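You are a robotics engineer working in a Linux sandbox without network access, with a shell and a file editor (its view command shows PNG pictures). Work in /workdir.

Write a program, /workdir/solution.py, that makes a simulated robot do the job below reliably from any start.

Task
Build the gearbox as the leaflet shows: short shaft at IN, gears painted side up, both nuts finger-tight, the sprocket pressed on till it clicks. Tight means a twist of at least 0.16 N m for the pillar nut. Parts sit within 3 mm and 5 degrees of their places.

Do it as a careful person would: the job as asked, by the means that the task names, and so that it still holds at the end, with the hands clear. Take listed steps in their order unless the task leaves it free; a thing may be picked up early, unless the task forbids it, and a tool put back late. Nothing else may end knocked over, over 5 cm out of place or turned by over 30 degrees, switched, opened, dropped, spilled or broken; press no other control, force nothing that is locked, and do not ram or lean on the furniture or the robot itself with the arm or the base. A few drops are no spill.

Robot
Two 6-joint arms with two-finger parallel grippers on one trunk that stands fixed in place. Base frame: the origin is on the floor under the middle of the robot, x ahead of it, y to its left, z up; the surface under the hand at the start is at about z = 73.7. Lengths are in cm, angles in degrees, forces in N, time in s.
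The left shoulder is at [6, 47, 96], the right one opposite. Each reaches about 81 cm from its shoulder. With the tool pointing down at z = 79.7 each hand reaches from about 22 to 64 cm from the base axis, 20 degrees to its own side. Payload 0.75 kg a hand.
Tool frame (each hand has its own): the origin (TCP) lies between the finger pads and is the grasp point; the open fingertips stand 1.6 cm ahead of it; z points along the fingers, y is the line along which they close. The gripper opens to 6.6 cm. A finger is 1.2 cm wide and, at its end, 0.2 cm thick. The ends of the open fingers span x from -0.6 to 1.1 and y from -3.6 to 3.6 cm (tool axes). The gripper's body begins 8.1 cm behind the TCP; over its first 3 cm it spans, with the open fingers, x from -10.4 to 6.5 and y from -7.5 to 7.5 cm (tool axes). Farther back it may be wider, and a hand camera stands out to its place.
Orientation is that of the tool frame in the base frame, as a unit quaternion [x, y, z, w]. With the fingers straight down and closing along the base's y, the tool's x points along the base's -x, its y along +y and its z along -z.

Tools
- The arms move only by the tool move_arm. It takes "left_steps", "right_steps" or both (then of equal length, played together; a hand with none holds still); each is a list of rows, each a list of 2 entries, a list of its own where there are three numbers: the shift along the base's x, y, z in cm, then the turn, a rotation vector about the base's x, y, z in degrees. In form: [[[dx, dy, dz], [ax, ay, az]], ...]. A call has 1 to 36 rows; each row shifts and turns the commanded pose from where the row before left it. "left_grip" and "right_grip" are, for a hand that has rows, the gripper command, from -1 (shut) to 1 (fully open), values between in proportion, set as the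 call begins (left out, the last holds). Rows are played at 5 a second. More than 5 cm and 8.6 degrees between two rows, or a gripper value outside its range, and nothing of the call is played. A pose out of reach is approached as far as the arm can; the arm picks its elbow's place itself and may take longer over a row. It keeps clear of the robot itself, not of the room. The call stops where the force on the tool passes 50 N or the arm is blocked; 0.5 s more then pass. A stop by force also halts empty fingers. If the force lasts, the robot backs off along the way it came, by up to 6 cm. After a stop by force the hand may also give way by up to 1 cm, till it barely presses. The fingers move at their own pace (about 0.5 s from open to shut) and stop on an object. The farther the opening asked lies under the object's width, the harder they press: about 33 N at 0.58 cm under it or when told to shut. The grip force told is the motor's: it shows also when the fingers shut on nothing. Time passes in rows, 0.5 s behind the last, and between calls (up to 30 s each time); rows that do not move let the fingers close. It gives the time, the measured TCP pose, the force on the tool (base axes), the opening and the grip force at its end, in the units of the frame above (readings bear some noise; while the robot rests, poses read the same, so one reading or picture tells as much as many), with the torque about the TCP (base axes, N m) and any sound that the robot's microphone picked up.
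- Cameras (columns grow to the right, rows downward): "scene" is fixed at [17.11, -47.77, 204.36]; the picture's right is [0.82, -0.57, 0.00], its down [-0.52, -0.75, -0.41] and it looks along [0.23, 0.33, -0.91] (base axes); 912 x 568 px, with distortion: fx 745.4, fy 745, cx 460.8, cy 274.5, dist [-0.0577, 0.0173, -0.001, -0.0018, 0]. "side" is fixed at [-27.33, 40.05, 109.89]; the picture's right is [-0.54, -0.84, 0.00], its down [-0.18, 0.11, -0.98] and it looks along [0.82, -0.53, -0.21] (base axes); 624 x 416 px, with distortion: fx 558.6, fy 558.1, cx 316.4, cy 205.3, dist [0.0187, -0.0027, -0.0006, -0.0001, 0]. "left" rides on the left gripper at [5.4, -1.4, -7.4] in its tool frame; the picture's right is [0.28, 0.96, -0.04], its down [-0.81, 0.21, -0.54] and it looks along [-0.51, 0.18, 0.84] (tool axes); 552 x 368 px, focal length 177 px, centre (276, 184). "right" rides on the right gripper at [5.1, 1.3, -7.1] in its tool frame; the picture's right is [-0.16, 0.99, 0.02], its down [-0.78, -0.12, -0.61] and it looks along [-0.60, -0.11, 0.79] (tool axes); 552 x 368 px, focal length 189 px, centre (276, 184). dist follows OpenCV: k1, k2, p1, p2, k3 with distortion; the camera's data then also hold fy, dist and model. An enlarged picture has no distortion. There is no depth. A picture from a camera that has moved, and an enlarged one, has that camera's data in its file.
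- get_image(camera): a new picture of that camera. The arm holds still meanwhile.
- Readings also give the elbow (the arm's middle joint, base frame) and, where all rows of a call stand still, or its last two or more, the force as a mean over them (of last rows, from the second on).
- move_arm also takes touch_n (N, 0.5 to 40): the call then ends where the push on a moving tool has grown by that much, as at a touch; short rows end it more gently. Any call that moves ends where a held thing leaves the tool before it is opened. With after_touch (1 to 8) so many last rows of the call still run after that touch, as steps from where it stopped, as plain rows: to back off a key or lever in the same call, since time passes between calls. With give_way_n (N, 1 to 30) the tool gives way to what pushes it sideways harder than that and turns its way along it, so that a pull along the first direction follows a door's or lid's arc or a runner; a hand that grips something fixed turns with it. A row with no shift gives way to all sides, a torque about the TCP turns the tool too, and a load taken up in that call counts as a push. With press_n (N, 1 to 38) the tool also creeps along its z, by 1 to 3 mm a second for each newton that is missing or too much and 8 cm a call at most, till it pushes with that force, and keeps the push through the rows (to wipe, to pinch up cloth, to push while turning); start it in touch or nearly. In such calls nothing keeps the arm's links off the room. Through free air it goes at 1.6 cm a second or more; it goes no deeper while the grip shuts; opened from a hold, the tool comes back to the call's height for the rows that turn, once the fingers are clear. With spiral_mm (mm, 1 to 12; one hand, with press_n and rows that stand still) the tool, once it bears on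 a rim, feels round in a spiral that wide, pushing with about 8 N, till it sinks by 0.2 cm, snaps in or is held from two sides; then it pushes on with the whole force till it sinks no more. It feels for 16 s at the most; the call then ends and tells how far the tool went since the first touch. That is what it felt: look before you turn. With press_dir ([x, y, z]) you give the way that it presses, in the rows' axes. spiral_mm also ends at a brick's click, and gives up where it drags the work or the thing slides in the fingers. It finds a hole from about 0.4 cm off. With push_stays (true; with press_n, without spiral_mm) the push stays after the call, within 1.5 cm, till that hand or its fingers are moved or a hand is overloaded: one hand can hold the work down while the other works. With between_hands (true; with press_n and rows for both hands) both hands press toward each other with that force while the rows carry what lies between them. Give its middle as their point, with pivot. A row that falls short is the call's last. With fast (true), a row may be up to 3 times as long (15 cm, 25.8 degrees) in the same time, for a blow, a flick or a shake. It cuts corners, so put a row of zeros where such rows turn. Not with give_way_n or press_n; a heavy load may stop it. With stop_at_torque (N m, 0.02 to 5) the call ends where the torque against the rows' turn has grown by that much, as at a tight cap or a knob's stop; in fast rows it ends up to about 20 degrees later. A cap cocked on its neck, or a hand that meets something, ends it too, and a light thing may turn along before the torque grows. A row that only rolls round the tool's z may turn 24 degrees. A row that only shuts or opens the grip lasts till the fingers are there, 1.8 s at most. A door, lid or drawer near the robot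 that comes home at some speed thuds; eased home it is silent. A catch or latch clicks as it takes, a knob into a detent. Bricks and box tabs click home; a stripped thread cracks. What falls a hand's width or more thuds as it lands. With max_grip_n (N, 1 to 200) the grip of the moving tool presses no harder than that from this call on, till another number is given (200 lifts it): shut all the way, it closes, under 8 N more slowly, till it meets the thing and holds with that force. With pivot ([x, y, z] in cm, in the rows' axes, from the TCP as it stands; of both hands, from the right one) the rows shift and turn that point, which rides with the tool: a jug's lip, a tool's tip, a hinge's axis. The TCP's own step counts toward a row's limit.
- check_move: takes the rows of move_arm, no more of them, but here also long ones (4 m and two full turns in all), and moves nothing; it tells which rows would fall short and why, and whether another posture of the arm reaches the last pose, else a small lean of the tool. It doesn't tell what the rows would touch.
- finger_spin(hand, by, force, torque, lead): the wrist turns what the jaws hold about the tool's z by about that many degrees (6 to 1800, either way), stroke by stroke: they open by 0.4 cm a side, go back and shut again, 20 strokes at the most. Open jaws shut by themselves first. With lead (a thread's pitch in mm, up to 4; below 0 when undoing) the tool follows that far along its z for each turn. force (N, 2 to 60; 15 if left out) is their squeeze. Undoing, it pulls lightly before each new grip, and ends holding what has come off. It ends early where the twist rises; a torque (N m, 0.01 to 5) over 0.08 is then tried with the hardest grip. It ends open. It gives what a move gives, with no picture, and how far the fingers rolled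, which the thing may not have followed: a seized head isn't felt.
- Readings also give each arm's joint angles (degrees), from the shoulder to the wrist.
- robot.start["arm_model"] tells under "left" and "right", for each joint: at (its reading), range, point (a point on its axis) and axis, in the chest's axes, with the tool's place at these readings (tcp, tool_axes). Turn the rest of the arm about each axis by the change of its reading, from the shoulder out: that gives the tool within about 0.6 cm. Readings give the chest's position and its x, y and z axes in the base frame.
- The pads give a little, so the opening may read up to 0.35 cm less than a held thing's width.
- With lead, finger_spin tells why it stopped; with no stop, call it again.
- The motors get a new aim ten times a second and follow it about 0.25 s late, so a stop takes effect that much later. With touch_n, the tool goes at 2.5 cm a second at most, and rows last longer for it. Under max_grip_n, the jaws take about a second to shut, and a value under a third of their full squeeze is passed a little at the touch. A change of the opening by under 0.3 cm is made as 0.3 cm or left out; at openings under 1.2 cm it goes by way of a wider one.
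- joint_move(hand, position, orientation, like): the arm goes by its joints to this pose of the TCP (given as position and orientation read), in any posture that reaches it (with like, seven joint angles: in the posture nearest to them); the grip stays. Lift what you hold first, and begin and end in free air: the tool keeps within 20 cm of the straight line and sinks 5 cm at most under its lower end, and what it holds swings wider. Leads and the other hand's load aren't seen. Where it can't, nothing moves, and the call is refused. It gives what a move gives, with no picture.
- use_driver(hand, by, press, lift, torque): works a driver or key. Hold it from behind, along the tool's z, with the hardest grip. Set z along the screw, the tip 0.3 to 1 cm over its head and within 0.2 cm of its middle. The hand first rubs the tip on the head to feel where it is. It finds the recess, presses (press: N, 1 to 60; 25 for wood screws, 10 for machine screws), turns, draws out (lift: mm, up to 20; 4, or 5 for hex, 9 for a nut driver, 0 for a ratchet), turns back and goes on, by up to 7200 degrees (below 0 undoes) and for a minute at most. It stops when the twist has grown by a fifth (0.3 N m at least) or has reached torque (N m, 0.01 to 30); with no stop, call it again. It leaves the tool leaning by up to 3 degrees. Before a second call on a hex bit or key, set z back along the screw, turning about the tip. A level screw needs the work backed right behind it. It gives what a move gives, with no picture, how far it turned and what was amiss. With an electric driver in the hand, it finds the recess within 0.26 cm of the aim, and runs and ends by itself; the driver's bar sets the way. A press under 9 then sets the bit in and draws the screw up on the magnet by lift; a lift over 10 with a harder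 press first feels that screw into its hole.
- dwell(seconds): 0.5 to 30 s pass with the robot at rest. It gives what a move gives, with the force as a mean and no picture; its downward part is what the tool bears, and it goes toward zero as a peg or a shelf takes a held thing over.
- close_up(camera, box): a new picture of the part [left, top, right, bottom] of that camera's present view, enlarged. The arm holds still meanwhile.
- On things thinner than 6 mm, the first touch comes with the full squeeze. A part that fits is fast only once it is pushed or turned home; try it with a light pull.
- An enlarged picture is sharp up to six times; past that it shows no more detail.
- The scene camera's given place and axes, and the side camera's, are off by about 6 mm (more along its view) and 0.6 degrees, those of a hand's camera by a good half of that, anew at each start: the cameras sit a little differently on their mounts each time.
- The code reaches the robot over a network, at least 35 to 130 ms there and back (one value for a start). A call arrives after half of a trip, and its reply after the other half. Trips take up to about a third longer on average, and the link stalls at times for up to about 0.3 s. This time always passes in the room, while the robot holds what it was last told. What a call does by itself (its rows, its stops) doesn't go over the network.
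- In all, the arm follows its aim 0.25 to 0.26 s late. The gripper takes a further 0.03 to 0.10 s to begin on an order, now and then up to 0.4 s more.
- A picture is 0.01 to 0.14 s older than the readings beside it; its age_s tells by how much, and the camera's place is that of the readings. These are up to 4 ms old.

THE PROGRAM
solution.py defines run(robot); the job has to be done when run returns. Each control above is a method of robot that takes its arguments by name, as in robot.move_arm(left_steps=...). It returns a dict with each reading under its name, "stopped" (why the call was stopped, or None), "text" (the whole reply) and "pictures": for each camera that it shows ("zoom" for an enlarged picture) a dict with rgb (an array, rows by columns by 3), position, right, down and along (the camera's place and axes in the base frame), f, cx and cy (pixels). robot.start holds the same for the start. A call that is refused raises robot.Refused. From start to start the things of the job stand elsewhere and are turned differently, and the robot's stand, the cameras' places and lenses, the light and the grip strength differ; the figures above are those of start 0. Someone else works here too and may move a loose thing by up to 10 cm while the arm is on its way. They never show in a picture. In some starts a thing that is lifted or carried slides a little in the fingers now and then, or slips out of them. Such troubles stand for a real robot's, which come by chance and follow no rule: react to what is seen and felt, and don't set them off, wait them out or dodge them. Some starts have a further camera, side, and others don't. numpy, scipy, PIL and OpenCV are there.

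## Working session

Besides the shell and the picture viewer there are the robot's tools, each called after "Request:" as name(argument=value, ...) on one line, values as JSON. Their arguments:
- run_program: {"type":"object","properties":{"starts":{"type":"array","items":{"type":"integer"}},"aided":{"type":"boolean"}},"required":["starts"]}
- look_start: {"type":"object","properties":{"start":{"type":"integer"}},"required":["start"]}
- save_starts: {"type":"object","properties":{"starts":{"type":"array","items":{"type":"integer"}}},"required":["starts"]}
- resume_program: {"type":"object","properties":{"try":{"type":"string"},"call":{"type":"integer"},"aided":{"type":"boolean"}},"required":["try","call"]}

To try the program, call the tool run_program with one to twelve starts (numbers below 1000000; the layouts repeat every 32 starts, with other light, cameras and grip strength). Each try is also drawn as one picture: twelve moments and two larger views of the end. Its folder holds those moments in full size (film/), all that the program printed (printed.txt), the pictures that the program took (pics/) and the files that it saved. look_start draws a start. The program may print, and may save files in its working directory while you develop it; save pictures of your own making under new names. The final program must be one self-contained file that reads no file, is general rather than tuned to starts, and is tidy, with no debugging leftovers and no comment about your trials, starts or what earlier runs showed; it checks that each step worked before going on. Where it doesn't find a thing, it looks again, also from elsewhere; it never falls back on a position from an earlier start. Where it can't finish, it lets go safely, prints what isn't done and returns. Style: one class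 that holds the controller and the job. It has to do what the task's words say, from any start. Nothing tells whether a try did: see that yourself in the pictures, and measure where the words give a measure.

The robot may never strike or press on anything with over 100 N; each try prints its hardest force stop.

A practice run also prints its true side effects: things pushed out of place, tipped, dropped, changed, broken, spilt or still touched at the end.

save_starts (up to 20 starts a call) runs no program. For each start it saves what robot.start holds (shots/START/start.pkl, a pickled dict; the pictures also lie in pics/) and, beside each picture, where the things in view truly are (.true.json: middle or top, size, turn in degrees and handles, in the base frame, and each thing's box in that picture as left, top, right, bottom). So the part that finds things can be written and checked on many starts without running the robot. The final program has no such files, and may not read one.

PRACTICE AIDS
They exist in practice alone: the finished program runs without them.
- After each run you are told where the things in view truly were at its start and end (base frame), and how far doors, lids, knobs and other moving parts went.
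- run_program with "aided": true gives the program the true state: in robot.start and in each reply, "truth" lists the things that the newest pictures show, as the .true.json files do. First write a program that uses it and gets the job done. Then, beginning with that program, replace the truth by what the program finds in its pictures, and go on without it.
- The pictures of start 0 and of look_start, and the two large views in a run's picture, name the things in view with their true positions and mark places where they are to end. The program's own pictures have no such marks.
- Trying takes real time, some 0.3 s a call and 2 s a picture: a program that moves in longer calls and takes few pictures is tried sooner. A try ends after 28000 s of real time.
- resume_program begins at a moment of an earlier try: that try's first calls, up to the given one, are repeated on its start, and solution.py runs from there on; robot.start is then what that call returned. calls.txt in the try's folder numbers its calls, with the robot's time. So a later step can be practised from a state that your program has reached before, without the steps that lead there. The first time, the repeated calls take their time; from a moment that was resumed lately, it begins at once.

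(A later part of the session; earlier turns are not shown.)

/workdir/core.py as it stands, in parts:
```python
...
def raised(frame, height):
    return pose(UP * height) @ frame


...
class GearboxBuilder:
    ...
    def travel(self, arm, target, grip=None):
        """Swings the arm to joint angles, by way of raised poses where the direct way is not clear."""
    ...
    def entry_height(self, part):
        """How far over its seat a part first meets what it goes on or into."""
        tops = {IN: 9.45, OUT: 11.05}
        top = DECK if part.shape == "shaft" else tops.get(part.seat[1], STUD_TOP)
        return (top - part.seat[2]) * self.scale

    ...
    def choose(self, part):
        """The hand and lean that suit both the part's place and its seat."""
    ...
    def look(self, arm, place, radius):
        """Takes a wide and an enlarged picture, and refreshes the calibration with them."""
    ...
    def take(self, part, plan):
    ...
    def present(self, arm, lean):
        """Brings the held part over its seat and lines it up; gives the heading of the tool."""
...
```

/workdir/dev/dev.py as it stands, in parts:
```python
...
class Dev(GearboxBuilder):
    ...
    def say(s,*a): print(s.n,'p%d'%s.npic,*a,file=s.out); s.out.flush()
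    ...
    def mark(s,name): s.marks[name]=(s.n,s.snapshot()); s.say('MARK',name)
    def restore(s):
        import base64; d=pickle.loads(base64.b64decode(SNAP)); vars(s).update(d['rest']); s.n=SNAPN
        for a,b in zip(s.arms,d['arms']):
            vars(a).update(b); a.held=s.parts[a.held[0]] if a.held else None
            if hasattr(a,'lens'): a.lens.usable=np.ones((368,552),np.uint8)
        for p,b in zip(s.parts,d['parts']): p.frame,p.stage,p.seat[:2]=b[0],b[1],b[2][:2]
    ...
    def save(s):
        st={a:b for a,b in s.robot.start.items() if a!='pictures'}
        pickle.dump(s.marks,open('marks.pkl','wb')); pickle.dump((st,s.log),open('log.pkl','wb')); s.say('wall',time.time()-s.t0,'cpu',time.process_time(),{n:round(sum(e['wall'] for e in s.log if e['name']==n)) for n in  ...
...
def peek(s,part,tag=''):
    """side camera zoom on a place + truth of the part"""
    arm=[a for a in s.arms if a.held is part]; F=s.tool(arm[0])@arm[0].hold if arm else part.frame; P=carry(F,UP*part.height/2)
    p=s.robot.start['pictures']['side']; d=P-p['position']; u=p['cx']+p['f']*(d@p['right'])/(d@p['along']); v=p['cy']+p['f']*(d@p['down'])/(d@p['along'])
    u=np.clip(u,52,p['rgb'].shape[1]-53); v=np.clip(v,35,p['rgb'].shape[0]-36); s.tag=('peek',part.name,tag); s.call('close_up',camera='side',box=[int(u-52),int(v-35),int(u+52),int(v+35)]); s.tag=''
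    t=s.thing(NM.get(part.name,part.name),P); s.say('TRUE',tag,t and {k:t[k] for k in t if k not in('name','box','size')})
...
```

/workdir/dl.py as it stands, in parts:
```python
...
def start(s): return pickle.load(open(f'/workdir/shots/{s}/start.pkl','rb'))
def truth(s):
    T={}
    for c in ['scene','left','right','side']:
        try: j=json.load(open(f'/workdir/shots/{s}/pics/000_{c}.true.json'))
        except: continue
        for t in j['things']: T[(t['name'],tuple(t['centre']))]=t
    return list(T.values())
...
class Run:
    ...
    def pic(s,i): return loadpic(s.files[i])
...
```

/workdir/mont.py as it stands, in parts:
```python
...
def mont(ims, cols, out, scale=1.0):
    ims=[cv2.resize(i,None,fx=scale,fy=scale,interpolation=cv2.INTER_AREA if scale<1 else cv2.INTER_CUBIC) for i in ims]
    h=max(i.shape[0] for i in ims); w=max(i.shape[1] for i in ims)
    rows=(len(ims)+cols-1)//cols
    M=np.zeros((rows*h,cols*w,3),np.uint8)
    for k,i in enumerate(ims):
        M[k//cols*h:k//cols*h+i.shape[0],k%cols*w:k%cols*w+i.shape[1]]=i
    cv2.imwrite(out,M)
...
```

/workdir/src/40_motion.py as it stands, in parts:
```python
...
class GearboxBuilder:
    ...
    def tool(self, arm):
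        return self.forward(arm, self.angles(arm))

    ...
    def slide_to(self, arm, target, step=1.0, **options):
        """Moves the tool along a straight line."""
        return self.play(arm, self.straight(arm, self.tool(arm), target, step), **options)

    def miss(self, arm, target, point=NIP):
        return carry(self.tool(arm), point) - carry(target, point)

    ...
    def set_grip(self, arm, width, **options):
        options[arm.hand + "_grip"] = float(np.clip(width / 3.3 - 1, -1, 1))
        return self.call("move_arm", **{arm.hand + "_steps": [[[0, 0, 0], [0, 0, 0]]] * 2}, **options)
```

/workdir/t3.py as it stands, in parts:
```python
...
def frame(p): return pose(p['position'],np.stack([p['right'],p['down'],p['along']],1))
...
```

```bash
cd /workdir && cat src/45_sight.py src/50_plan.py src/60_hand.py src/99_tail.py
```

```text
    # ------------------------------------------------------------------ hand cameras

    def solids(self, skip=None, stages=("loose", "fitted")):
        """The housing and the parts at rest, in the base frame."""
        groups = [set_up(HOUSING_SOLIDS, self.housing, self.scale)]
        groups += [set_up(part.solids, part.frame, self.scale) for part in self.parts
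                   if part is not skip and part.stage in stages and part.frame is not None]
        return np.vstack(groups)

    def model_of(self, edges, own=(), frame=None, others=()):
        """The edge model of a thing at true size, less what it or the other solids hide."""
        def model(eye):
            rows = in_sight(edges(eye / self.scale), eye / self.scale, own) * ([self.scale] * 3 + [1] * 6)
            return in_sight(rows, eye, set_up(others, inverse(frame), 1)) if len(others) else rows
        return model

    def snap(self, arm, place=None, radius=3.0):
        """A picture of the hand camera with the fingers masked; enlarged around a place if one is given."""
        if place is None:
            view = arm.lens = view_of(self.call("get_image", camera=arm.hand)["pictures"][arm.hand])
        else:
            point = carry(inverse(self.tool(arm) @ arm.mount), place)
            size = np.array(arm.lens.usable.shape[::-1])
            half = size * np.clip(arm.lens.focal[1] * radius * length(point) / point[2] ** 2 / size[1], 1 / 12, 1 / 2)
            middle = np.clip(project(arm.lens, point), half, size - half)
            box = [int(edge) for edge in np.r_[middle - half, middle + half]]
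            view = view_of(self.call("close_up", camera=arm.hand, box=box)["pictures"]["zoom"])
        view.bare = view.usable.copy()
        opening = self.opening(arm)
        for sign in (1, -1):
            self.blank(view, inverse(arm.mount), [finger_corners(opening, sign, back) for back in (0, 6)])
            self.blank(view, inverse(arm.mount), [[x, sign * (opening / 2 + y), z]
                                                  for x in (-2.5, 3.0) for y in (0.4, 3.0) for z in (-3.2, -5.5)])
        return view

    @staticmethod
    def blank(view, frame, points):
        outline = cv2.convexHull(np.round(project(view, carry(frame, np.reshape(points, (-1, 3))))).astype(np.int32))
        cv2.fillConvexPoly(view.usable, outline, 0)
        cv2.polylines(view.usable, [outline], True, 0, 9)

    def measure_mount(self, arm):
        """Finds where the camera truly sits on the hand, from the outline of the open fingers."""
        self.snap(arm)
        view = self.snap(arm, carry(self.tool(arm), [0, 0, 1]), 3.6)
        view.usable = view.bare
        rows, prior = finger_edges(self.opening(arm)), inverse(arm.mount)
        shifts = [np.zeros(3), *(0.4 * np.eye(3)), *(-0.4 * np.eye(3))]
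        fit = max((fit_edges([view], lambda eye: rows, pose(shift) @ prior, [0.3] * 6, (30, 20, 12, 8, 5, 3, 2), prior)
                   for shift in shifts), key=lambda fit: fit.support)
        self.note("mount", arm.hand, fit.support, (fit.frame @ arm.mount)[:3, 3])
        if fit.support > 0.75:
            arm.mount = inverse(fit.frame)
        return fit.support > 0.75

    def sight_housing(self, arm, views, tries=1):
        """Matches the housing in the pictures and refines the housing's pose, its scale and the arm's errors."""
        model = self.model_of(housing_edges, (), self.housing, self.solids(stages=("fitted",)))
        guess = inverse(self.tool(arm) @ arm.mount) @ self.housing
        if tries > 1:
            guess = self.search(views[:1], model, guess, 2.7, 3.5, 12.5, 0.2, np.arange(-9, 10, 1.5))[0]
        fit = fit_edges(views[:1], model, guess, [1, 1, 1, 4, 4, 4], (8, 6, 4, 3) if tries > 1 else (4, 3))
        fit = fit_edges(views, model, fit.frame, [1, 1, 1, 4, 4, 4], (3, 2))
        self.note("housing", arm.hand, "%.2f" % fit.support, fit.count, (inverse(guess) @ fit.frame)[:3, 3], turn_of(inverse(guess) @ fit.frame))
        return fit.support > 0.6 and fit.count > 70 and self.learn(arm, fit)

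    def learn(self, arm, fit):
        """One step of a Kalman filter over the housing's pose, the kit's scale and the joints' errors."""
        motors = self.motors(arm)
        loads = self.loads(arm, motors)
        own = slice(5, 17) if arm.side > 0 else slice(17, 29)

        def mismatch(change, wobble=np.zeros(6)):
            errors = arm.errors + change[own]
            tool = self.forward(arm, motors + errors[:6] + errors[6:] * loads) @ pose(wobble[:3], turn(wobble[3:]))
            expected = inverse(tool @ arm.mount) @ pose(change[:3]) @ self.housing @ about_z(change[3])
            expected[:3, 3] /= 1 + change[4] / self.scale
            gap = inverse(fit.frame) @ expected
            return np.r_[gap[:3, 3], turn_of(gap)]

        change = np.zeros(len(self.doubt))
        for _ in range(2):
            gap = mismatch(change)
            slopes = np.array([mismatch(change + nudge) - gap for nudge in 1e-4 * np.eye(len(change))]).T / 1e-4
            shake = np.array([mismatch(change, wobble) - gap for wobble in np.diag([0.025] * 3 + [0.1] * 3)]).T
            expected = slopes @ self.doubt @ slopes.T + shake @ shake.T + 4 * fit.spread
            gain = self.doubt @ slopes.T @ np.linalg.inv(expected)
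            gap -= slopes @ change
            change = -gain @ gap
        self.note("learn", "%.1f" % (gap @ np.linalg.solve(expected, gap)), self.housing[:3, 3], "%.4f" % self.scale)
        if gap @ np.linalg.solve(expected, gap) > 150:
            return False
        self.doubt = self.doubt - gain @ expected @ gain.T
        self.doubt[own, own] += np.diag([0.0001] * 3 + [0.0004] * 3 + [0] * 6)
        self.housing = pose(change[:3]) @ self.housing @ about_z(change[3])
        self.scale += change[4]
        arm.errors = arm.errors + change[own]
        return True

    def search(self, views, model, frame, level, reach, size, step, yaws=(0,)):
        """Slides a model over the plane that it stands on; gives the best pose and its score."""
        plan = plan_of(views, frame @ pose(UP * level), reach + size, step)
        near = length(plan.grid) <= reach
        best = (frame, 0.0)
        for yaw in yaws:
            rows = model(carry(about_z(-yaw), plan.eye + UP * level))
            rows = np.hstack([carry(about_z(yaw), rows[:, :3]) - UP * level, carry(about_z(yaw), rows[:, 3:6]), rows[:, 6:]])
            scores = match_edges(plan, rows) * near
            if scores.max() > best[1]:
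                best = (frame @ pose(plan.grid.reshape(-1, 3)[scores.argmax()]) @ about_z(yaw), scores.max())
        return best

    def note(self, *things):
        pass

    # ------------------------------------------------------------------ planning

    def obstacles(self, skip=None):
        return np.vstack([self.solids(skip), set_up([RIB_SOLID], self.housing, self.scale), *self.fixtures])

    def clearance(self, balls, tool, obstacles, table=True):
        """The least gap between balls that ride with the tool and the obstacles."""
        points = carry(tool, balls[:, :3])
        beside, above = outside(obstacles, points[:, None])
        gaps = np.hypot(np.maximum(beside, 0), np.maximum(above, 0)) + np.minimum(np.maximum(beside, above), 0)
        floor = np.where(balls[:, 3] > 0.1, points[:, 2] - self.housing[2, 3], 9)
        return (np.minimum(gaps.min(1), floor) - balls[:, 3]).min()

    def awkwardness(self, arm, tool):
        """A cost that grows as a pose nears the joints' limits, the stretched elbow or the stretched wrist."""
        angles = self.solve(arm, tool)
        if angles is None:
            return np.inf
        motors = angles - arm.errors[:6]
        room = np.r_[motors - np.maximum(arm.limits[:, 0], [-180, -180, 22, -150, 10, -180]), arm.limits[:, 1] - motors]
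        return np.inf if room.min() < 4 else np.sum((8 / room) ** 2) + 0.6 * (angles[5] < 0)

    def rate(self, arm, tools, balls, obstacles):
        """The cost of passing through some poses."""
        cost = max(self.awkwardness(arm, tool) for tool in (tools[0], tools[-1]))
        if cost == np.inf:
            return cost
        gap = min(self.clearance(balls, tool, obstacles) for tool in tools)
        return np.inf if gap < 0 else cost + 0.25 / (gap + 0.12)

    def hover(self, arm, tool, height):
        """The tool raised by a height, and drawn toward the shoulder as far as the reach demands."""
        tool = raised(tool, height)
        wrist = tool[:3, 3] - arm.wrist * tool[:3, 2] - arm.shoulder
        excess = max(0, length(wrist[:2]) - np.sqrt((arm.upper + arm.fore - 0.8) ** 2 - wrist[2] ** 2))
        return pose(-excess * wrist * [1, 1, 0] / length(wrist[:2])) @ tool

    def travel(self, arm, target, grip=None):
        """Swings the arm to joint angles, by way of raised poses where the direct way is not clear."""
        balls = gripper_balls(max(self.opening(arm), grip or 0), arm.mount[:3, 3])
        if arm.held:
            balls = np.vstack([balls, np.c_[carry(arm.hold, self.outline(arm.held)), np.full(len(self.outline(arm.held)), 0.5)]])
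        obstacles = self.obstacles()
        ends = [self.angles(arm), target]
        routes = []
        for lift, tuck in ((0, 0), (4, 0), (8, 0), (8, 10), (14, 10), (14, 25), (25, 35)):
            stops = [ends[0]] + [end + [0, -lift - 0.5 * tuck, tuck, 0, 0, 0] for end in ends if lift] + [target]
            path = [angles for start, end in zip(stops, stops[1:]) for angles in self.sweep(start, end)]
            gaps = [self.clearance(balls, self.forward(arm, angles), obstacles) for angles in ends[:1] + path]
            routes.append((min(gaps), path))
            if min(gaps) >= min(2.0, 0.8 * gaps[0], 0.8 * gaps[-1]):
                break
        gap, path = max(routes, key=lambda route: route[0])
        self.note("travel", arm.hand, len(routes), "%.1f" % gap, len(path))
        return self.play(arm, path, grip)

    def outline(self, part):
        """Points on the rims of a part's solids."""
        points = []
        for _, _, radius, low, high, half_x, half_y, _ in part.solids:
            for z in (low, high):
                points.append((oblong(half_x, half_y, z, trim=-0.3, counts=(3, 12)) if half_x else circle(radius, z, count=12))[:, :3])
        return np.vstack(points) * self.scale

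    def seat_of(self, part):
        return self.housing @ pose(part.seat * self.scale)

    def entry_height(self, part):
        """How far over its seat a part first meets what it goes on or into."""
        tops = {IN: 9.45, OUT: 11.05}
        top = DECK if part.shape == "shaft" else tops.get(part.seat[1], STUD_TOP)
        return (top - part.seat[2]) * self.scale

    def best_grasp(self, arm, part, frame, lean, rise, slack):
        """The cheapest pose for holding a part that stands at a frame, with room to rise straight up."""
        balls = gripper_balls(min(6.6, part.width * self.scale + slack), arm.mount[:3, 3])
        balls = np.vstack([balls, gripper_balls(part.width * self.scale, arm.mount[:3, 3])])
        obstacles = self.obstacles(part)
        place = carry(frame, UP * part.nip * self.scale)
        headings = heading(frame[:3, 1]) + np.arange(0, 360, 180 if part.shape == "plate" else 4)
        tools = [leaning(place, toward, lean) for toward in headings]
        costs = [self.rate(arm, [raised(tool, height) for height in np.linspace(0, rise, 3)], balls, obstacles)
                 for tool in tools]
        return min(costs), tools[np.argmin(costs)]

    def choose(self, part):
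        """The hand and lean that suit both the part's place and its seat."""
        options = []
        for arm in self.arms:
            for lean in (30, 24, 35, 17, 40):
                taking, grasp = self.best_grasp(arm, part, part.frame, lean, 3.0, 1.2)
                if taking < np.inf:
                    fitting, _ = self.best_grasp(arm, part, self.seat_of(part), lean, self.entry_height(part) + 1, 0.6)
                    options.append(Record(cost=taking + 1.5 * fitting + ((lean - 28) / 12) ** 2, arm=arm, lean=lean, grasp=grasp, t=taking, f=fitting))
        return min(options, key=lambda option: option.cost, default=None)

    # ------------------------------------------------------------------ handling

    def calibrate(self, arm):
        """Looks at the housing from several postures to learn the arm's errors."""
        outward = heading(self.housing[:3, 3] - arm.shoulder)
        mounted, sightings = False, 0
        for toward, lean, x, y, z in ((-35, 30, -6, 6, 16), (-75, 35, -9, 3, 20), (-25, 25, 2, 8, 15), (-30, 40, -5, -6, 15),
                                      (30, 30, -2, 0, 15), (70, 35, -8, 8, 18)):
            place = carry(self.housing, [x, arm.side * y, 0])
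            tool = self.hover(arm, leaning(place, outward + arm.side * toward, lean), z)
            if self.awkwardness(arm, tool) == np.inf:
                continue
            self.travel(arm, self.solve(arm, tool), grip=6.6)
            mounted = mounted or self.measure_mount(arm)
            if mounted:
                views = [self.snap(arm), self.snap(arm, carry(self.housing, UP * 3), 10)]
                sightings += self.sight_housing(arm, views, tries=2)
        if sightings < 3:
            raise Setback(f"the {arm.hand} hand's camera does not find the housing")

    def look(self, arm, place, radius):
        """Takes a wide and an enlarged picture, and refreshes the calibration with them."""
        views = [self.snap(arm), self.snap(arm, place, radius)]
        if arm.held:
            self.check_hold(arm, views)
        free = [Record(**{**vars(view), "usable": view.usable.copy()}) for view in views]
        for view in free if arm.held else ():
            self.blank(view, inverse(arm.mount) @ arm.hold, self.outline(arm.held))
        self.sight_housing(arm, free)
        return views

    def size_of(self, part):
        return length(self.outline(part)[:, :2]).max()

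    def spot(self, arm, part, reach):
        """Finds a standing part within some reach of where it is thought to be."""
        level, size = part.height * self.scale, self.size_of(part)
        views = self.look(arm, carry(part.frame, UP * level), size + reach + 0.3)
        camera = self.tool(arm) @ arm.mount
        model = self.model_of(part.edges, part.solids)
        yaws = np.arange(-6, 7, 2) if part.shape == "plate" else np.arange(0, part.period or 1, 4)
        guess, score = self.search(views, model, inverse(camera) @ part.frame, level, reach, size + 1, 0.05, yaws)
        fit = fit_edges(views[1:], model, guess, [1, 1, 0.3, 0.001, 0.001, 5], (5, 4, 3, 2))
        self.note("spot", part.name, "%.2f %.2f" % (score, fit.support), fit.count, (camera @ fit.frame)[:3, 3], (camera @ fit.frame - part.frame)[:3, 3])
        part.frame = camera @ fit.frame
        return score

    def check_hold(self, arm, views):
        part = arm.held
        guess = inverse(arm.mount) @ arm.hold
        fit = fit_edges(views, self.model_of(part.edges, part.solids), guess, [0.3, 0.3, 0.3, 3, 3, 5], (10, 7, 4, 3, 2))
        change = inverse(guess) @ fit.frame
        arm.hold = arm.mount @ fit.frame
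        now = self.tool(arm) @ arm.hold
        self.note("hold", "%.2f" % fit.support, fit.count, change[:3, 3], turn_of(change), "sd", np.sqrt(np.diag(fit.spread))[3:5], "mid", carry(now, UP * part.height * self.scale / 2), "tilt", np.degrees(now[:2, 2]))
        return fit.support

    def grasp_for(self, part, grasp, lean):
        toward = heading(grasp[:3, 0])
        if part.shape == "plate":
            toward += wrap(heading(part.frame[:3, 1]) - toward, 180)
        return leaning(carry(part.frame, UP * part.nip * self.scale), toward, lean)

    def take(self, part, plan):
        arm = plan.arm
        self.travel(arm, self.solve(arm, self.hover(arm, plan.grasp, 14 - part.nip)), grip=6.6)
        self.spot(arm, part, 1.5)
        grasp = self.grasp_for(part, plan.grasp, plan.lean)
        self.slide_to(arm, raised(grasp, 2.6), 1.5, grip=part.width * self.scale + 1.2)
        self.spot(arm, part, 0.6)
        grasp = self.grasp_for(part, plan.grasp, plan.lean)
        self.settle_at(arm, raised(grasp, 2.3), 0.2, 0.5)
        self.slide_to(arm, grasp, 0.5)
        self.settle_at(arm, grasp, 0.15, 0.1)
        self.note("at grasp", self.miss(arm, grasp), arm.bias)
        self.set_grip(arm, 0)
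        arm.held, part.stage = part, "held"
        arm.hold = inverse(self.tool(arm)) @ part.frame
        arm.hold[1, 3] -= carry(arm.hold, UP * part.nip * self.scale)[1]
        self.note("gripped", self.opening(arm), part.width * self.scale)
        self.slide_to(arm, raised(self.tool(arm), 3), 0.5)
        self.look(arm, carry(self.tool(arm) @ arm.hold, UP * part.height), self.size_of(part) + 0.8)
        self.slide_to(arm, self.hover(arm, grasp, 14), 1.5)

    def tool_for(self, arm, frame, toward):
        """The tool's pose that stands the held part at a frame, turned about its axis to suit a heading."""
        tool = frame @ inverse(arm.hold)
        spin = wrap(toward - heading(tool[:3, 0]))
        if arm.held.shape == "plate":
            spin = 180 * round(spin / 180)
        return frame @ about_z(spin) @ inverse(arm.hold)

    def present(self, arm, lean):
        """Brings the held part over its seat and lines it up; gives the heading of the tool."""
        part = arm.held
        entry = self.entry_height(part)
        toward = heading(self.best_grasp(arm, part, self.seat_of(part), lean, entry + 1, 0.6)[1][:3, 0])
        seated = self.tool_for(arm, self.seat_of(part), toward)
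        self.travel(arm, self.solve(arm, self.hover(arm, seated, 14 - part.seat[2])))
        for height in (1.2, 0.35):
            self.slide_to(arm, raised(seated, entry + height), 1.0 if height > 1 else 0.3)
            self.look(arm, carry(self.tool(arm) @ arm.hold, UP * part.height), self.size_of(part) + 1.5)
            seated = self.tool_for(arm, self.seat_of(part), toward)
            self.note("over", self.miss(arm, raised(seated, entry + height), arm.hold[:3, 3]), arm.bias)
        self.settle_at(arm, raised(seated, entry + 0.25), 0.1, 0.25, arm.hold[:3, 3], 3)
        self.note("lined", self.miss(arm, raised(seated, entry), arm.hold[:3, 3]), turn_of(self.tool(arm) @ inverse(seated)))
        return seated

    def bear(self, arm, tool, push, rows=4):
        """Holds a pose while the downward push changes; the last rows sink a little so that friction is overcome."""
        path = [self.solve(arm, raised(tool, height)) for height in np.linspace(0.0, -0.1 * rows, rows) * (push > 0)]
        return self.play(arm, path, free=False, push=push)

    def lower(self, arm, seated, pushes=(4,)):
        entry = self.entry_height(arm.held)
        self.slide_to(arm, raised(seated, entry - 1.0), 0.25, free=False)
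        miss = self.miss(arm, raised(seated, entry - 1.0), arm.hold[:3, 3])
        self.note("entered", miss, self.state[arm.hand + "_contact_force"])
        if miss[2] > 0.85:
            return False
        if miss[2] < 0.4:
            self.slide_to(arm, seated, 0.5, free=False)
        for push in pushes:
            miss = self.miss(arm, seated, arm.hold[:3, 3])
            if miss[2] < 0.12 and arm.held.shape != "sprocket":
                break
            self.bear(arm, raised(seated, miss[2]), push)
            self.note("push", push, self.miss(arm, seated, arm.hold[:3, 3]), turn_of(inverse(seated) @ self.tool(arm)), self.state[arm.hand + "_contact_force"], self.opening(arm))
        miss = self.miss(arm, seated, arm.hold[:3, 3])
        if arm.effort[0]:
            self.bear(arm, raised(seated, max(miss[2], 0)), 0)
        self.note("down", self.miss(arm, seated, arm.hold[:3, 3]), self.state[arm.hand + "_contact_force"])
        return True

    def let_go(self, arm):
        part = arm.held
        self.set_grip(arm, part.width * self.scale + 0.6)
        arm.held, part.stage, part.frame = None, "fitted", self.seat_of(part)
        tool = self.tool(arm)
        self.slide_to(arm, raised(tool, self.entry_height(part) + 1), 0.7, free=False)
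        self.slide_to(arm, self.hover(arm, tool, self.housing[2, 3] + 14 - carry(tool, NIP)[2]), 1.5)


def run(robot):
    GearboxBuilder(robot).build()
```

```bash
cd /workdir && cat dev/dev.py dev/phys1.py build.py show.sh dl.py mont.py; ./show.sh 013_start14 | tail -40
```

```text
import pickle, time, traceback
np.set_printoptions(precision=2, suppress=True, linewidth=200)
KEEP=('housing','scale','doubt','fixtures','holder','scene_shift','clutter','busy')
class Dev(GearboxBuilder):
    def __init__(s, robot):
        s.log=[]; s.marks={}; s.n=0; s.npic=0; s.tag=''; s.out=open('out.txt','w'); s.things=robot.start.get('truth',[]); s.t0=time.time()
        super().__init__(robot)
    def say(s,*a): print(s.n,'p%d'%s.npic,*a,file=s.out); s.out.flush()
    def call(s,name,**k):
        c=time.process_time(); t=time.time(); r=super().call(name,**k); s.n+=1
        if r.get('truth'): s.things=r['truth']
        e=dict(n=s.n,cpu=c,wall=time.time()-t,name=name,args=k,tag=s.tag,truth=r.get('truth'),state={a:b for a,b in s.state.items() if a not in('pictures','truth','arm_model')})
        if r.get('pictures'): e['pic']=s.npic; s.npic+=1
        extra=[l for l in r['text'].split('\n') if not l.startswith(('left','right','chest','time_s','taken','stops so far')) and 'times; it has' not in l]
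        if extra or r['stopped']: s.say('REPLY',r['stopped'],extra)
        s.log.append(e); return r
    def snapshot(s):
        return pickle.dumps(dict(arms=[{k:(Record(focal=v.focal,centre=v.centre) if k=='lens' else v) for k,v in vars(a).items() if k!='held'}|{'held':[i for i,p in enumerate(s.parts) if p is a.held]} for a in s.arms],parts=[(p.frame,p.stage,p.seat) for p in s.parts],rest={k:getattr(s,k) for k in KEEP if hasattr(s,k)}))
    def mark(s,name): s.marks[name]=(s.n,s.snapshot()); s.say('MARK',name)
    def restore(s):
        import base64; d=pickle.loads(base64.b64decode(SNAP)); vars(s).update(d['rest']); s.n=SNAPN
        for a,b in zip(s.arms,d['arms']):
            vars(a).update(b); a.held=s.parts[a.held[0]] if a.held else None
            if hasattr(a,'lens'): a.lens.usable=np.ones((368,552),np.uint8)
        for p,b in zip(s.parts,d['parts']): p.frame,p.stage,p.seat[:2]=b[0],b[1],b[2][:2]
    def thing(s,name,near=None):
        c=[t for t in s.things if t['name']==name]
        if not c: return None
        return c[0] if near is None else min(c,key=lambda t:length(np.array(t['centre'][:len(near)])-near))
    def save(s):
        st={a:b for a,b in s.robot.start.items() if a!='pictures'}
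        pickle.dump(s.marks,open('marks.pkl','wb')); pickle.dump((st,s.log),open('log.pkl','wb')); s.say('wall',time.time()-s.t0,'cpu',time.process_time(),{n:round(sum(e['wall'] for e in s.log if e['name']==n)) for n in {e['name'] for e in s.log}})
def lean(yaw,al): return about_z(yaw)@about_y(-al)@np.diag([1.,-1,-1,1])
HC={0:(53.17,-2.23),1:(48.39,-19.34),5:(43.59,-.76),8:(50.55,-8.44),10:(48.06,.83),14:(52.01,2.95),18:(51.35,0),2:(45.4,12.6),3:(52.7,-3.6),4:(47.2,-1.4),6:(47.7,2),7:(46.1,2.9),9:(47.9,-1.7),11:(45,8.5),12:(42.6,13.4),13:(45.8,-13),15:(47.9,-10.6),16:(52,-6),17:(52.6,13),19:(50.3,-4.8)}
NM={'bearing':'ball bearing','plate':'bearing plate','nut':'pillar nut','sprocket':'chain sprocket'}
def setup(g,T,hc=None):
    if hc is None:
        sh=[t for t in T if t['name'] in('short shaft','long shaft')]; c=np.mean([t['centre'] for t in sh],0)-turn([0,0,sh[0]['yaw']+90])@[7.2,18.7,0]; hc=min([HC[k] for k in(0,1,5,8,10,14,18)],key=lambda h:length(c[:2]-h))
    pl=[t for t in T if t['name']=='bearing plate'][0]; z=pl['foot_top_z'][0]; sh=[t for t in T if t['name'] in('short shaft','long shaft')]
    g.housing=pose([*hc,z])@about_z(sh[0]['yaw']+90); T=list(T)
    for p in g.parts:
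        c=[t for t in T if t['name']==NM.get(p.name,p.name)]
        if p.name in('nut','bearing'): c.sort(key=lambda t:-t['centre'][1])
        if c: T.remove(c[0]); p.frame=pose([*c[0]['centre'][:2],c[0]['foot_top_z'][0]])@about_z(c[0]['yaw']+90)
    g.fixtures=[set_up(HOLDER_SOLIDS,pose([*np.mean([t['centre'][:2] for t in sh],0),z],g.housing[:3,:3]),g.scale)]
Dev.note=Dev.say
def peek(s,part,tag=''):
    """side camera zoom on a place + truth of the part"""
    arm=[a for a in s.arms if a.held is part]; F=s.tool(arm[0])@arm[0].hold if arm else part.frame; P=carry(F,UP*part.height/2)
    p=s.robot.start['pictures']['side']; d=P-p['position']; u=p['cx']+p['f']*(d@p['right'])/(d@p['along']); v=p['cy']+p['f']*(d@p['down'])/(d@p['along'])
    u=np.clip(u,52,p['rgb'].shape[1]-53); v=np.clip(v,35,p['rgb'].shape[0]-36); s.tag=('peek',part.name,tag); s.call('close_up',camera='side',box=[int(u-52),int(v-35),int(u+52),int(v+35)]); s.tag=''
    t=s.thing(NM.get(part.name,part.name),P); s.say('TRUE',tag,t and {k:t[k] for k in t if k not in('name','box','size')})
Dev.peek=peek
def run(robot):
    x=Dev(robot)
    try:
        for a in x.arms: x.start_arm(a)
        x.call('get_image',camera='scene'); setup(x,x.things)
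        for a in x.arms[::-1]:
            x.calibrate(a); x.say(a.errors)
            if a.side<0: x.travel(a,np.array([-10,15,90,30,50,100.]))
        cur=x.arms[0]
        for p in x.parts: p.frame[2,3]=x.housing[2,3]+(.42 if p.shape=='shaft' else 0)
        for i,p in enumerate(x.parts[:11]):
            x.mark('p%d'%i); o=x.choose(p); x.say('=====',p.name,o.arm.hand,o.lean,o.t,o.f)
            if o.arm is not cur: x.travel(cur,np.array([-10,15,90,30,50,100.])); cur=o.arm
            x.take(p,o); seated=x.present(cur,o.lean); x.mark('l%d'%i)
            ok=x.lower(cur,seated,(4,8,12,17,22,28) if p.shape=='bearing' else (4,8))
            if not ok or i>7: x.peek(p,'lowered')
            if not ok: break
            x.let_go(cur)
            if i>7: x.peek(p,'left')
        x.mark('end')
    except Exception: traceback.print_exc()
    x.save()
import sys,glob,pickle,base64
fs=sorted(glob.glob('/workdir/src/*.py')); extra=''
if len(sys.argv)>1: fs=fs[:-1]+['/workdir/dev/dev.py',f'/workdir/dev/{sys.argv[1]}.py']
if len(sys.argv)>2:
    d=glob.glob('/workdir/runs/'+sys.argv[2]+('' if 'start' in sys.argv[2] else '*'))[0]; n,b=pickle.load(open(d+'/marks.pkl','rb'))[sys.argv[3]]
    extra='SNAPN=%d\nSNAP=%r\n'%(n,base64.b64encode(b)); print('resume',d,'call',n)
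open('/workdir/solution.py','w').write(''.join(open(f).read() for f in fs)+extra)
open('/workdir/core.py','w').write(''.join(open(f).read() for f in sorted(glob.glob('/workdir/src/*.py'))))
#!/bin/bash
# show.sh RUNPREFIX [grep -v pattern]
for d in /workdir/runs/$1*; do echo "## $d"; cat $d/printed.txt; grep -Ev " (${2:-learn|housing|travel|mount}) " $d/out.txt | sed 's/  */ /g; s/\[ /[/g; s/ \]/]/g' | cut -c1-170; done
# offline helpers
import json,glob,pickle,numpy as np,cv2,os
from scipy.spatial.transform import Rotation as Rot
np.set_printoptions(precision=2,suppress=True,linewidth=200)
def start(s): return pickle.load(open(f'/workdir/shots/{s}/start.pkl','rb'))
def truth(s):
    T={}
    for c in ['scene','left','right','side']:
        try: j=json.load(open(f'/workdir/shots/{s}/pics/000_{c}.true.json'))
        except: continue
        for t in j['things']: T[(t['name'],tuple(t['centre']))]=t
    return list(T.values())
def loadpic(f):
    p=json.load(open(f[:-4]+'.json')); p['rgb']=cv2.imread(f)[:,:,::-1].copy()
    for k in('position','right','down','along'): p[k]=np.array(p[k])
    return p
def proj(p,P):
    d=np.asarray(P,float)-p['position']; z=d@p['along']; x=d@p['right']/z; y=d@p['down']/z
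    if 'dist' in p:
        k1,k2,p1,p2,k3=p['dist']; r=x*x+y*y; k=1+k1*r+k2*r*r+k3*r**3
        x,y=x*k+2*p1*x*y+p2*(r+2*x*x),y*k+p1*(r+2*y*y)+2*p2*x*y
    return np.stack([p['cx']+p['f']*x,p['cy']+p.get('fy',p['f'])*y],-1)
def ortho(p,x0,x1,y0,y1,z,res):
    xs=np.arange(x1,x0,-res); ys=np.arange(y1,y0,-res)
    X,Y=np.meshgrid(xs,ys,indexing='ij'); uv=proj(p,np.stack([X,Y,0*X+z],-1)).astype(np.float32)-0.5
    return cv2.remap(p['rgb'],uv[...,0],uv[...,1],cv2.INTER_LINEAR)
def plot(series,out,W=1400,H=130,names=None):
    M=np.full((H*len(series),W,3),255,np.uint8)
    for k,S in enumerate(series):
        S=np.atleast_2d(np.array(S,float)); lo,hi=np.nanmin(S),np.nanmax(S)
        for s,c in zip(S,[(200,0,0),(0,0,200),(0,150,0),(0,0,0)]):
            P=np.stack([np.linspace(60,W-5,len(s)),H*k+H-8-(s-lo)/(hi-lo+1e-9)*(H-16)],1).astype(np.int32)
            cv2.polylines(M,[P],False,c,1,cv2.LINE_AA)
            for p in P: cv2.circle(M,tuple(map(int,p)),2,c,-1)
        cv2.putText(M,'%.2f'%hi,(2,H*k+14),0,.4,(0,0,0)); cv2.putText(M,'%.2f'%lo,(2,H*k+H-5),0,.4,(0,0,0)); M[H*k]=150
        if names: cv2.putText(M,names[k],(2,H*k+H//2),0,.45,(0,0,0))
    cv2.imwrite(out,M)
class Run:
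    def __init__(s,d):
        s.d=d if os.path.exists(d) else glob.glob('/workdir/runs/'+d+'*')[0]
        s.start,s.log=pickle.load(open(s.d+'/log.pkl','rb'))
        s.files=sorted([f for f in glob.glob(s.d+'/pics/*.png') if not os.path.basename(f).startswith('000')],key=lambda f:int(os.path.basename(f).split('_')[0]))
        s.pe=[e for e in s.log if 'pic' in e]
    def pic(s,i): return loadpic(s.files[i])
from mont import mont
def overlay(view,rows,frame,k=1,img=None,col=(0,0,255)):
    import core
    if img is None: img=cv2.resize(np.clip(view.image[:,:,::-1],0,255).astype(np.uint8),None,fx=k,fy=k,interpolation=cv2.INTER_CUBIC)
    px,n,_=core.draw_model(view,rows,frame)
    for p in px: cv2.circle(img,tuple(int(v) for v in np.round(((p+.5)*k-.5)*16)),14,col,-1,cv2.LINE_AA,4)
    return img
import sys, cv2, numpy as np
def mont(ims, cols, out, scale=1.0):
    ims=[cv2.resize(i,None,fx=scale,fy=scale,interpolation=cv2.INTER_AREA if scale<1 else cv2.INTER_CUBIC) for i in ims]
    h=max(i.shape[0] for i in ims); w=max(i.shape[1] for i in ims)
    rows=(len(ims)+cols-1)//cols
    M=np.zeros((rows*h,cols*w,3),np.uint8)
    for k,i in enumerate(ims):
        M[k//cols*h:k//cols*h+i.shape[0],k%cols*w:k%cols*w+i.shape[1]]=i
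    cv2.imwrite(out,M)
if __name__=='__main__':
    out=sys.argv[1]; cols=int(sys.argv[2]); sc=float(sys.argv[3])
    mont([cv2.imread(f) for f in sys.argv[4:]],cols,out,sc)
## /workdir/runs/013_start14
25 p15 [0.47 -0.06 -0.14 -1.26 -0.87 1.23 0. 0.12 -0.01 -0.01 -0.02 0.]
49 p29 [0.16 0.13 0.31 -2.12 0.91 2.21 0. 0.08 -0.04 -0.13 -0.14 0.]
49 p29 MARK p0
49 p29 ===== short shaft left 24 0.3915005260582428 0.6367771371172053
53 p31 spot short shaft 0.58 0.70 114 [63.2 22.49 74.32] [-0.4 0.59 -0.21]
56 p33 spot short shaft 0.65 0.78 103 [63.19 22.5 74.34] [-0.02 0.01 0.03]
58 p33 at grasp [0.05 0.03 -0.08] [-0.11 0.31 -0.44 0.18 0.32 -0.29]
59 p33 gripped 1.05 1.1663032005378184
62 p35 hold 0.00 0 [0. 0. 0.] [0. 0. 0.] sd [3. 3.] mid [62.95 22.69 81.11] tilt [0.34 -0.38]
67 p37 hold 0.00 0 [0. 0. 0.] [0. 0. 0.] sd [3. 3.] mid [52.49 4.9 82.9] tilt [-0.36 0.2]
67 p37 over [0.13 -0.21 0.32] [-0.08 0.11 0.21 0.12 -0.02 -0.13]
70 p39 hold 0.00 0 [0. 0. 0.] [0. 0. 0.] sd [3. 3.] mid [52.43 5.08 81.78] tilt [-0.24 -0.19]
70 p39 over [0.03 -0.03 0.04] [-0.04 0.09 0.18 -0.08 -0.05 0.02]
70 p39 lined [0.03 -0.03 0.39] [0.19 -0.25 0.06]
70 p39 MARK l0
71 p39 entered [0.27 -0.41 0.93] [0.6, -0.8, 7.0]
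72 p40 TRUE lowered {'centre': [52.8, 4.2, 81.4], 'yaw': -131.0, 'tilt': 2, 'foot_top_z': [77.3, 85.6]}
72 p40 MARK end
72 p40 wall 110.10140919685364 cpu 8.426296402 {'move_arm': 84, 'get_image': 10, 'joint_move': 3, 'close_up': 6}
```

```bash
cd /workdir && python3 -c "
from dl import *
r=Run('013_start14')
mont([r.pic(i)['rgb'][:,:,::-1] for i in (31,32,33,34,37,38,39)],3,'tmp/a.png',0.9)
for i in (32,34,38): print(r.pe[i]['args'], r.pic(i)['rgb'].shape)
"; grep -h "hold" runs/013_start{0,5,10}/out.txt | head -30 | cut -c1-150
```

```text
{'camera': 'left', 'box': [223, 125, 315, 187]} (368, 552, 3)
{'camera': 'left', 'box': [224, 120, 337, 196]} (368, 552, 3)
{'camera': 'left', 'box': [201, 105, 360, 211]} (368, 552, 3)
61 p35 hold 0.89 65 [ 0.02 -0.05 -0.04] [-0.05 -0.15  0.  ] sd [0.17 0.36] mid [57.3  19.56 80.85] tilt [ 0.3  -0.06]
66 p37 hold 0.84 61 [-0.    0.   -0.04] [ 0.02 -0.02 -0.  ] sd [0.25 0.55] mid [52.95 -0.18 82.15] tilt [-0.47 -0.06]
69 p39 hold 0.85 61 [-0.01 -0.    0.  ] [-0.02  0.05  0.  ] sd [0.25 0.57] mid [52.91 -0.32 81.11] tilt [-0.09  0.16]
88 p45 hold 0.76 72 [-0.1  -0.34  0.01] [-2.29  0.54  0.  ] sd [0.23 0.31] mid [57.7  14.35 81.48] tilt [1.12 1.94]
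93 p47 hold 0.88 66 [ 0.15  0.05 -0.  ] [ 0.3 -0.9 -0. ] sd [0.43 0.34] mid [53.57 -4.21 82.94] tilt [-0.87 -0.45]
96 p49 hold 0.77 66 [ 0.01  0.01 -0.  ] [ 0.08 -0.07 -0.  ] sd [0.43 0.35] mid [53.44 -4.04 81.5 ] tilt [ 0.24 -0.57]
115 p55 hold 0.92 192 [-0.03 -0.01 -0.  ] [0.62 0.27 0.  ] sd [0.99 0.96] mid [55.54 10.13 77.36] tilt [-0.79 -0.  ]
120 p57 hold 0.91 192 [-0.   -0.   -0.01] [-0.09  0.23  0.  ] sd [1.16 1.15] mid [52.92 -0.29 84.51] tilt [ 0.24 -0.27]
123 p59 hold 0.86 192 [-0.   -0.   -0.01] [-0.05  0.11 -0.  ] sd [1.17 1.16] mid [52.94 -0.3  83.69] tilt [-0.13 -0.06]
143 p65 hold 0.96 199 [-0.02  0.03 -0.01] [ 0.05 -0.28 -0.  ] sd [0.63 0.68] mid [ 38.28 -11.34  77.04] tilt [0.13 0.32]
148 p67 hold 0.97 198 [-0.  0. -0.] [0.15 0.17 0.  ] sd [0.72 0.79] mid [53.41 -4.23 86.22] tilt [-0.11 -0.53]
151 p69 hold 1.00 198 [0. 0. 0.] [ 0.06  0.01 -0.  ] sd [0.72 0.78] mid [53.66 -4.23 85.21] tilt [-0.5 -0.3]
170 p75 hold 0.94 198 [-0.01 -0.02 -0.05] [-0.29  0.17  0.  ] sd [0.72 0.66] mid [45.8  11.97 77.27] tilt [ 0.41 -0.28]
175 p77 hold 0.90 197 [-0.   -0.   -0.01] [-0.17  0.19  0.  ] sd [0.87 0.81] mid [53.   -0.32 84.66] tilt [ 0.02 -0.05]
178 p79 hold 0.89 197 [ 0. -0.  0.] [ 0.03 -0.07  0.  ] sd [0.86 0.8 ] mid [52.99 -0.45 83.6 ] tilt [-0.12  0.27]
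196 p85 hold 0.97 196 [ 0.08  0.13 -0.04] [ 0.06 -0.05 -0.  ] sd [0.94 1.01] mid [ 45.46 -13.73  77.11] tilt [ 0.21 -0.37]
201 p87 hold 0.97 196 [-0.    0.   -0.01] [0.07 0.13 0.  ] sd [1.12 1.24] mid [53.69 -4.2  86.17] tilt [ 0.08 -0.28]
204 p89 hold 0.94 196 [-0.  0. -0.] [0.09 0.11 0.  ] sd [1.12 1.22] mid [53.52 -4.1  85.35] tilt [-0.2 -0.2]
221 p95 hold 0.96 195 [0.1  0.05 0.04] [-0.33 -0.26 -0.  ] sd [0.89 0.86] mid [ 62.54 -22.58  77.2 ] tilt [-0.58 -0.01]
226 p97 hold 0.90 195 [ 0. -0.  0.] [ 0.08 -0.12 -0.  ] sd [1.05 1.02] mid [53.12 -0.24 84.66] tilt [-0.19 -0.2 ]
229 p99 hold 0.87 195 [ 0. -0. -0.] [-0.02 -0.04  0.  ] sd [1.05 1.02] mid [53.13 -0.32 83.65] tilt [-0.04 -0.24]
249 p105 hold 0.96 201 [-0.01 -0.01 -0.01] [ 0.05 -0.04 -0.  ] sd [0.67 0.7 ] mid [ 44.86 -24.6   77.06] tilt [0.33 0.06]
254 p107 hold 0.99 199 [-0.    0.   -0.01] [ 0.1  0.2 -0. ] sd [0.82 0.83] mid [53.71 -4.41 86.19] tilt [-0.02 -0.31]
257 p109 hold 0.94 199 [0. 0. 0.] [-0.01  0.01 -0.  ] sd [0.82 0.84] mid [53.53 -4.15 85.2 ] tilt [-0.01  0.01]
275 p115 hold 0.00 80 [ 0.04 -0.08 -0.01] [ 0.14  0.07 -0.  ] sd [2.94 2.92] mid [51.18 17.38 77.4 ] tilt [0.12 0.16]
280 p117 hold 0.28 64 [-0.04 -0.12 -0.05] [0.03 0.21 0.  ] sd [2.78 2.85] mid [53.09 -0.18 84.53] tilt [-0.87  0.31]
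283 p119 hold 0.29 62 [-0.12 -0.01 -0.  ] [ 0.06 -0.03 -0.  ] sd [2.7  2.84] mid [53.   -0.27 83.45] tilt [ 0.14 -0.01]
65 p35 hold 0.77 103 [ 0.04  0.03 -0.01] [-0.25 -0.31  0.  ] sd [0.15 0.12] mid [50.54 15.21 81.25] tilt [-0.14 -0.12]
70 p37 hold 0.82 100 [-0.03  0.01 -0.01] [ 0.06  0.22 -0.  ] sd [0.17 0.15] mid [43.75  1.04 82.72] tilt [0.03 0.39]
73 p39 hold 0.85 100 [-0. -0.  0.] [-0.01  0.03  0.  ] sd [0.17 0.15] mid [43.72  1.2  81.69] tilt [-0.15  0.03]
```

View /workdir/tmp/a.png

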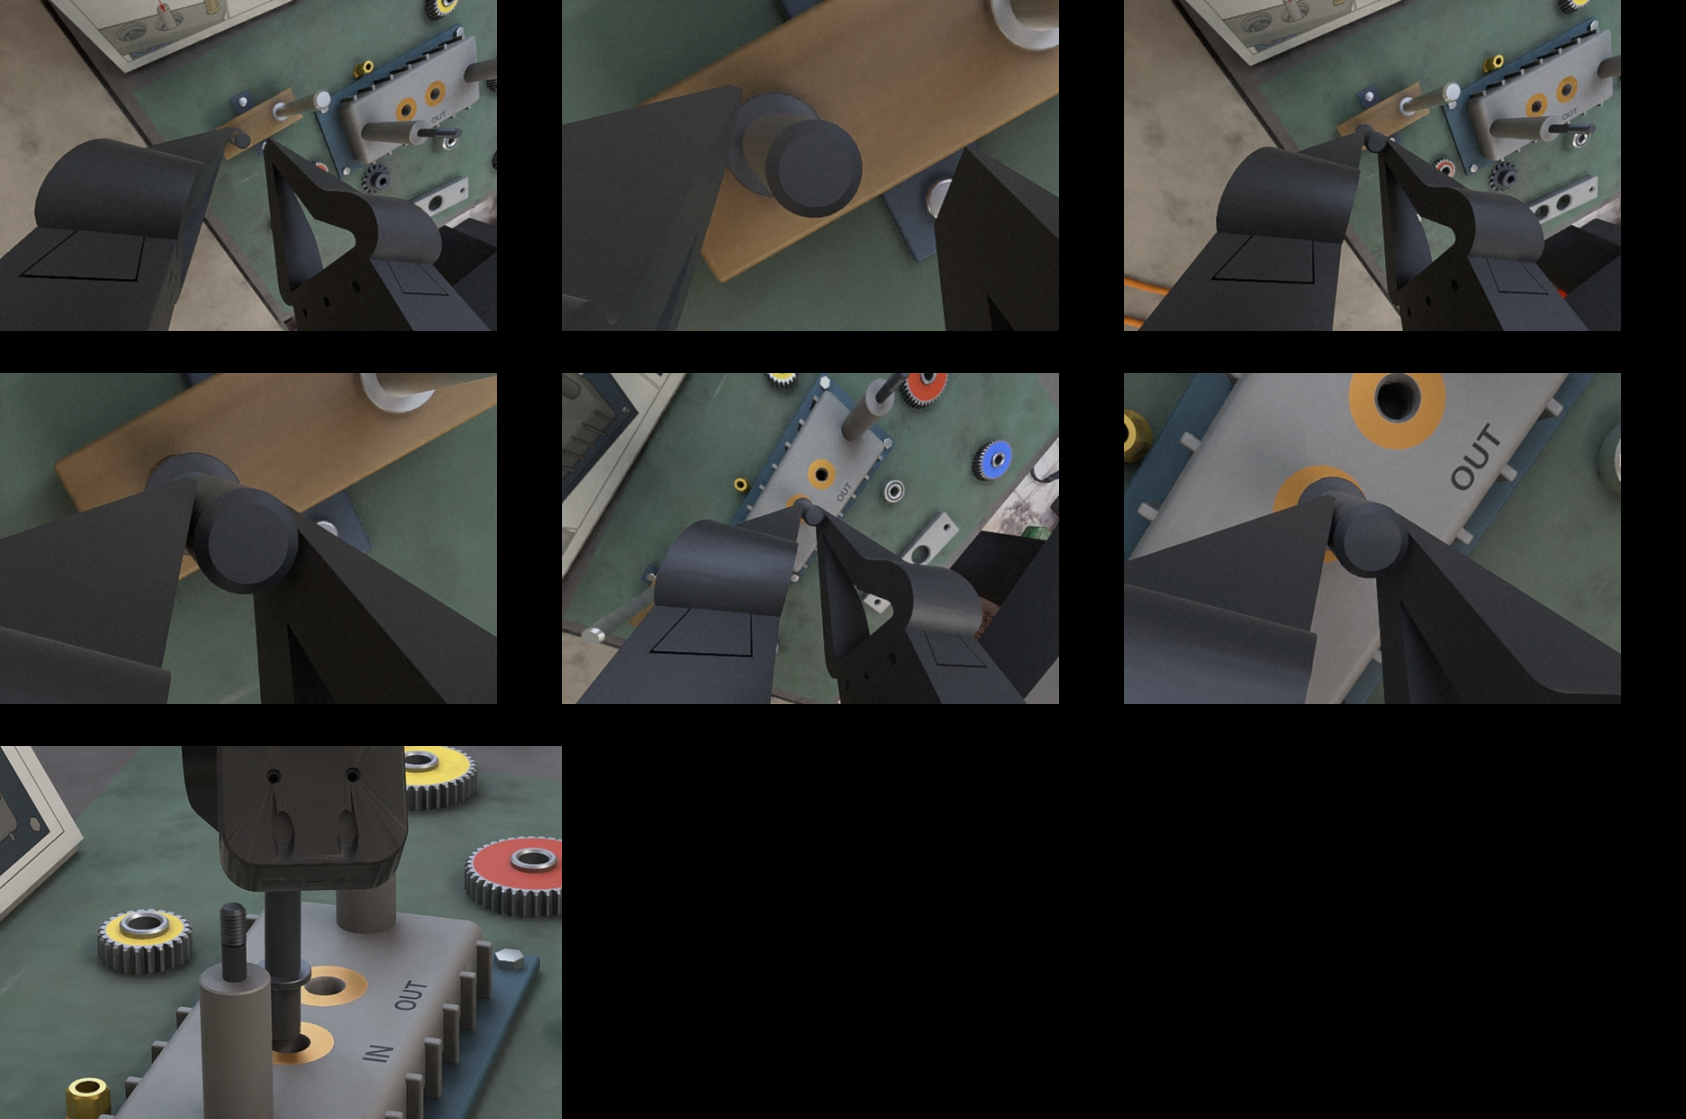

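```bash
cd /workdir
python3 -c "
from dl import *
s=start(10); print(s['arm_model']['left']['range'], s['arm_model']['right']['range'])
for t in truth(10):
    if 'nut' in t['name'] or 'sprock' in t['name']: print(t)
"
cat > dev/nut1.py <<'E'
def run(robot):
    x=Dev(robot); x.restore()
    try:
        p=x.parts[11]; o=x.choose(p); x.say('=====',p.name,o.arm.hand,o.lean,o.t,o.f); cur=o.arm
        for a in x.arms:
            if a is not cur: x.travel(a,np.array([-10,15,90,30,50,100.]))
        x.take(p,o); x.peek(p,'taken'); seated=x.present(cur,o.lean); x.mark('over'); x.peek(p,'over')
        e=x.entry_height(p)
        for d in (0.2,0.5,0.8):
            x.slide_to(cur,raised(seated,e-d),0.15,free=False); x.say('miss',d,x.miss(cur,raised(seated,e),cur.hold[:3,3]),x.state[cur.hand+'_contact_force']); x.peek(p,d)
        x.mark('on')
        x.set_grip(cur,3.0); x.peek(p,'open'); p.frame=x.tool(cur)@cur.hold; cur.held=None; p.stage='fitted'
        x.slide_to(cur,raised(x.tool(cur),3),0.7); x.peek(p,'up'); x.look(cur,p.frame[:3,3],2.5); x.mark('up')
    except Exception: traceback.print_exc()
    x.save()
E
python3 build.py nut1 013_start10 end
```

```text
[[-175.0, 175.0], [-104.0, 70.0], [0.0, 0.0], [2.0, 178.0], [-175.0, 175.0], [-105.0, 126.0], [-175.0, 175.0]] [[-175.0, 175.0], [-104.0, 70.0], [0.0, 0.0], [2.0, 178.0], [-175.0, 175.0], [-105.0, 126.0], [-175.0, 175.0]]
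{'name': 'pillar nut', 'centre': [37.0, 24.6, 75.0], 'size': [1.7, 1.7, 1.4], 'yaw': 59.0, 'tilt': 0, 'foot_top_z': [74.3, 75.7], 'box': [349, 325, 358, 336]}
{'name': 'pillar nut', 'centre': [58.3, -20.1, 75.0], 'size': [1.7, 1.7, 1.4], 'yaw': -178.0, 'tilt': 0, 'foot_top_z': [74.3, 75.7], 'box': [213, 231, 220, 239]}
{'name': 'chain sprocket', 'centre': [29.6, -32.1, 75.1], 'size': [4.5, 4.5, 1.5], 'yaw': -38.0, 'tilt': 0, 'foot_top_z': [74.3, 75.8], 'box': [313, 201, 330, 211]}
resume /workdir/runs/013_start10 call 361
```

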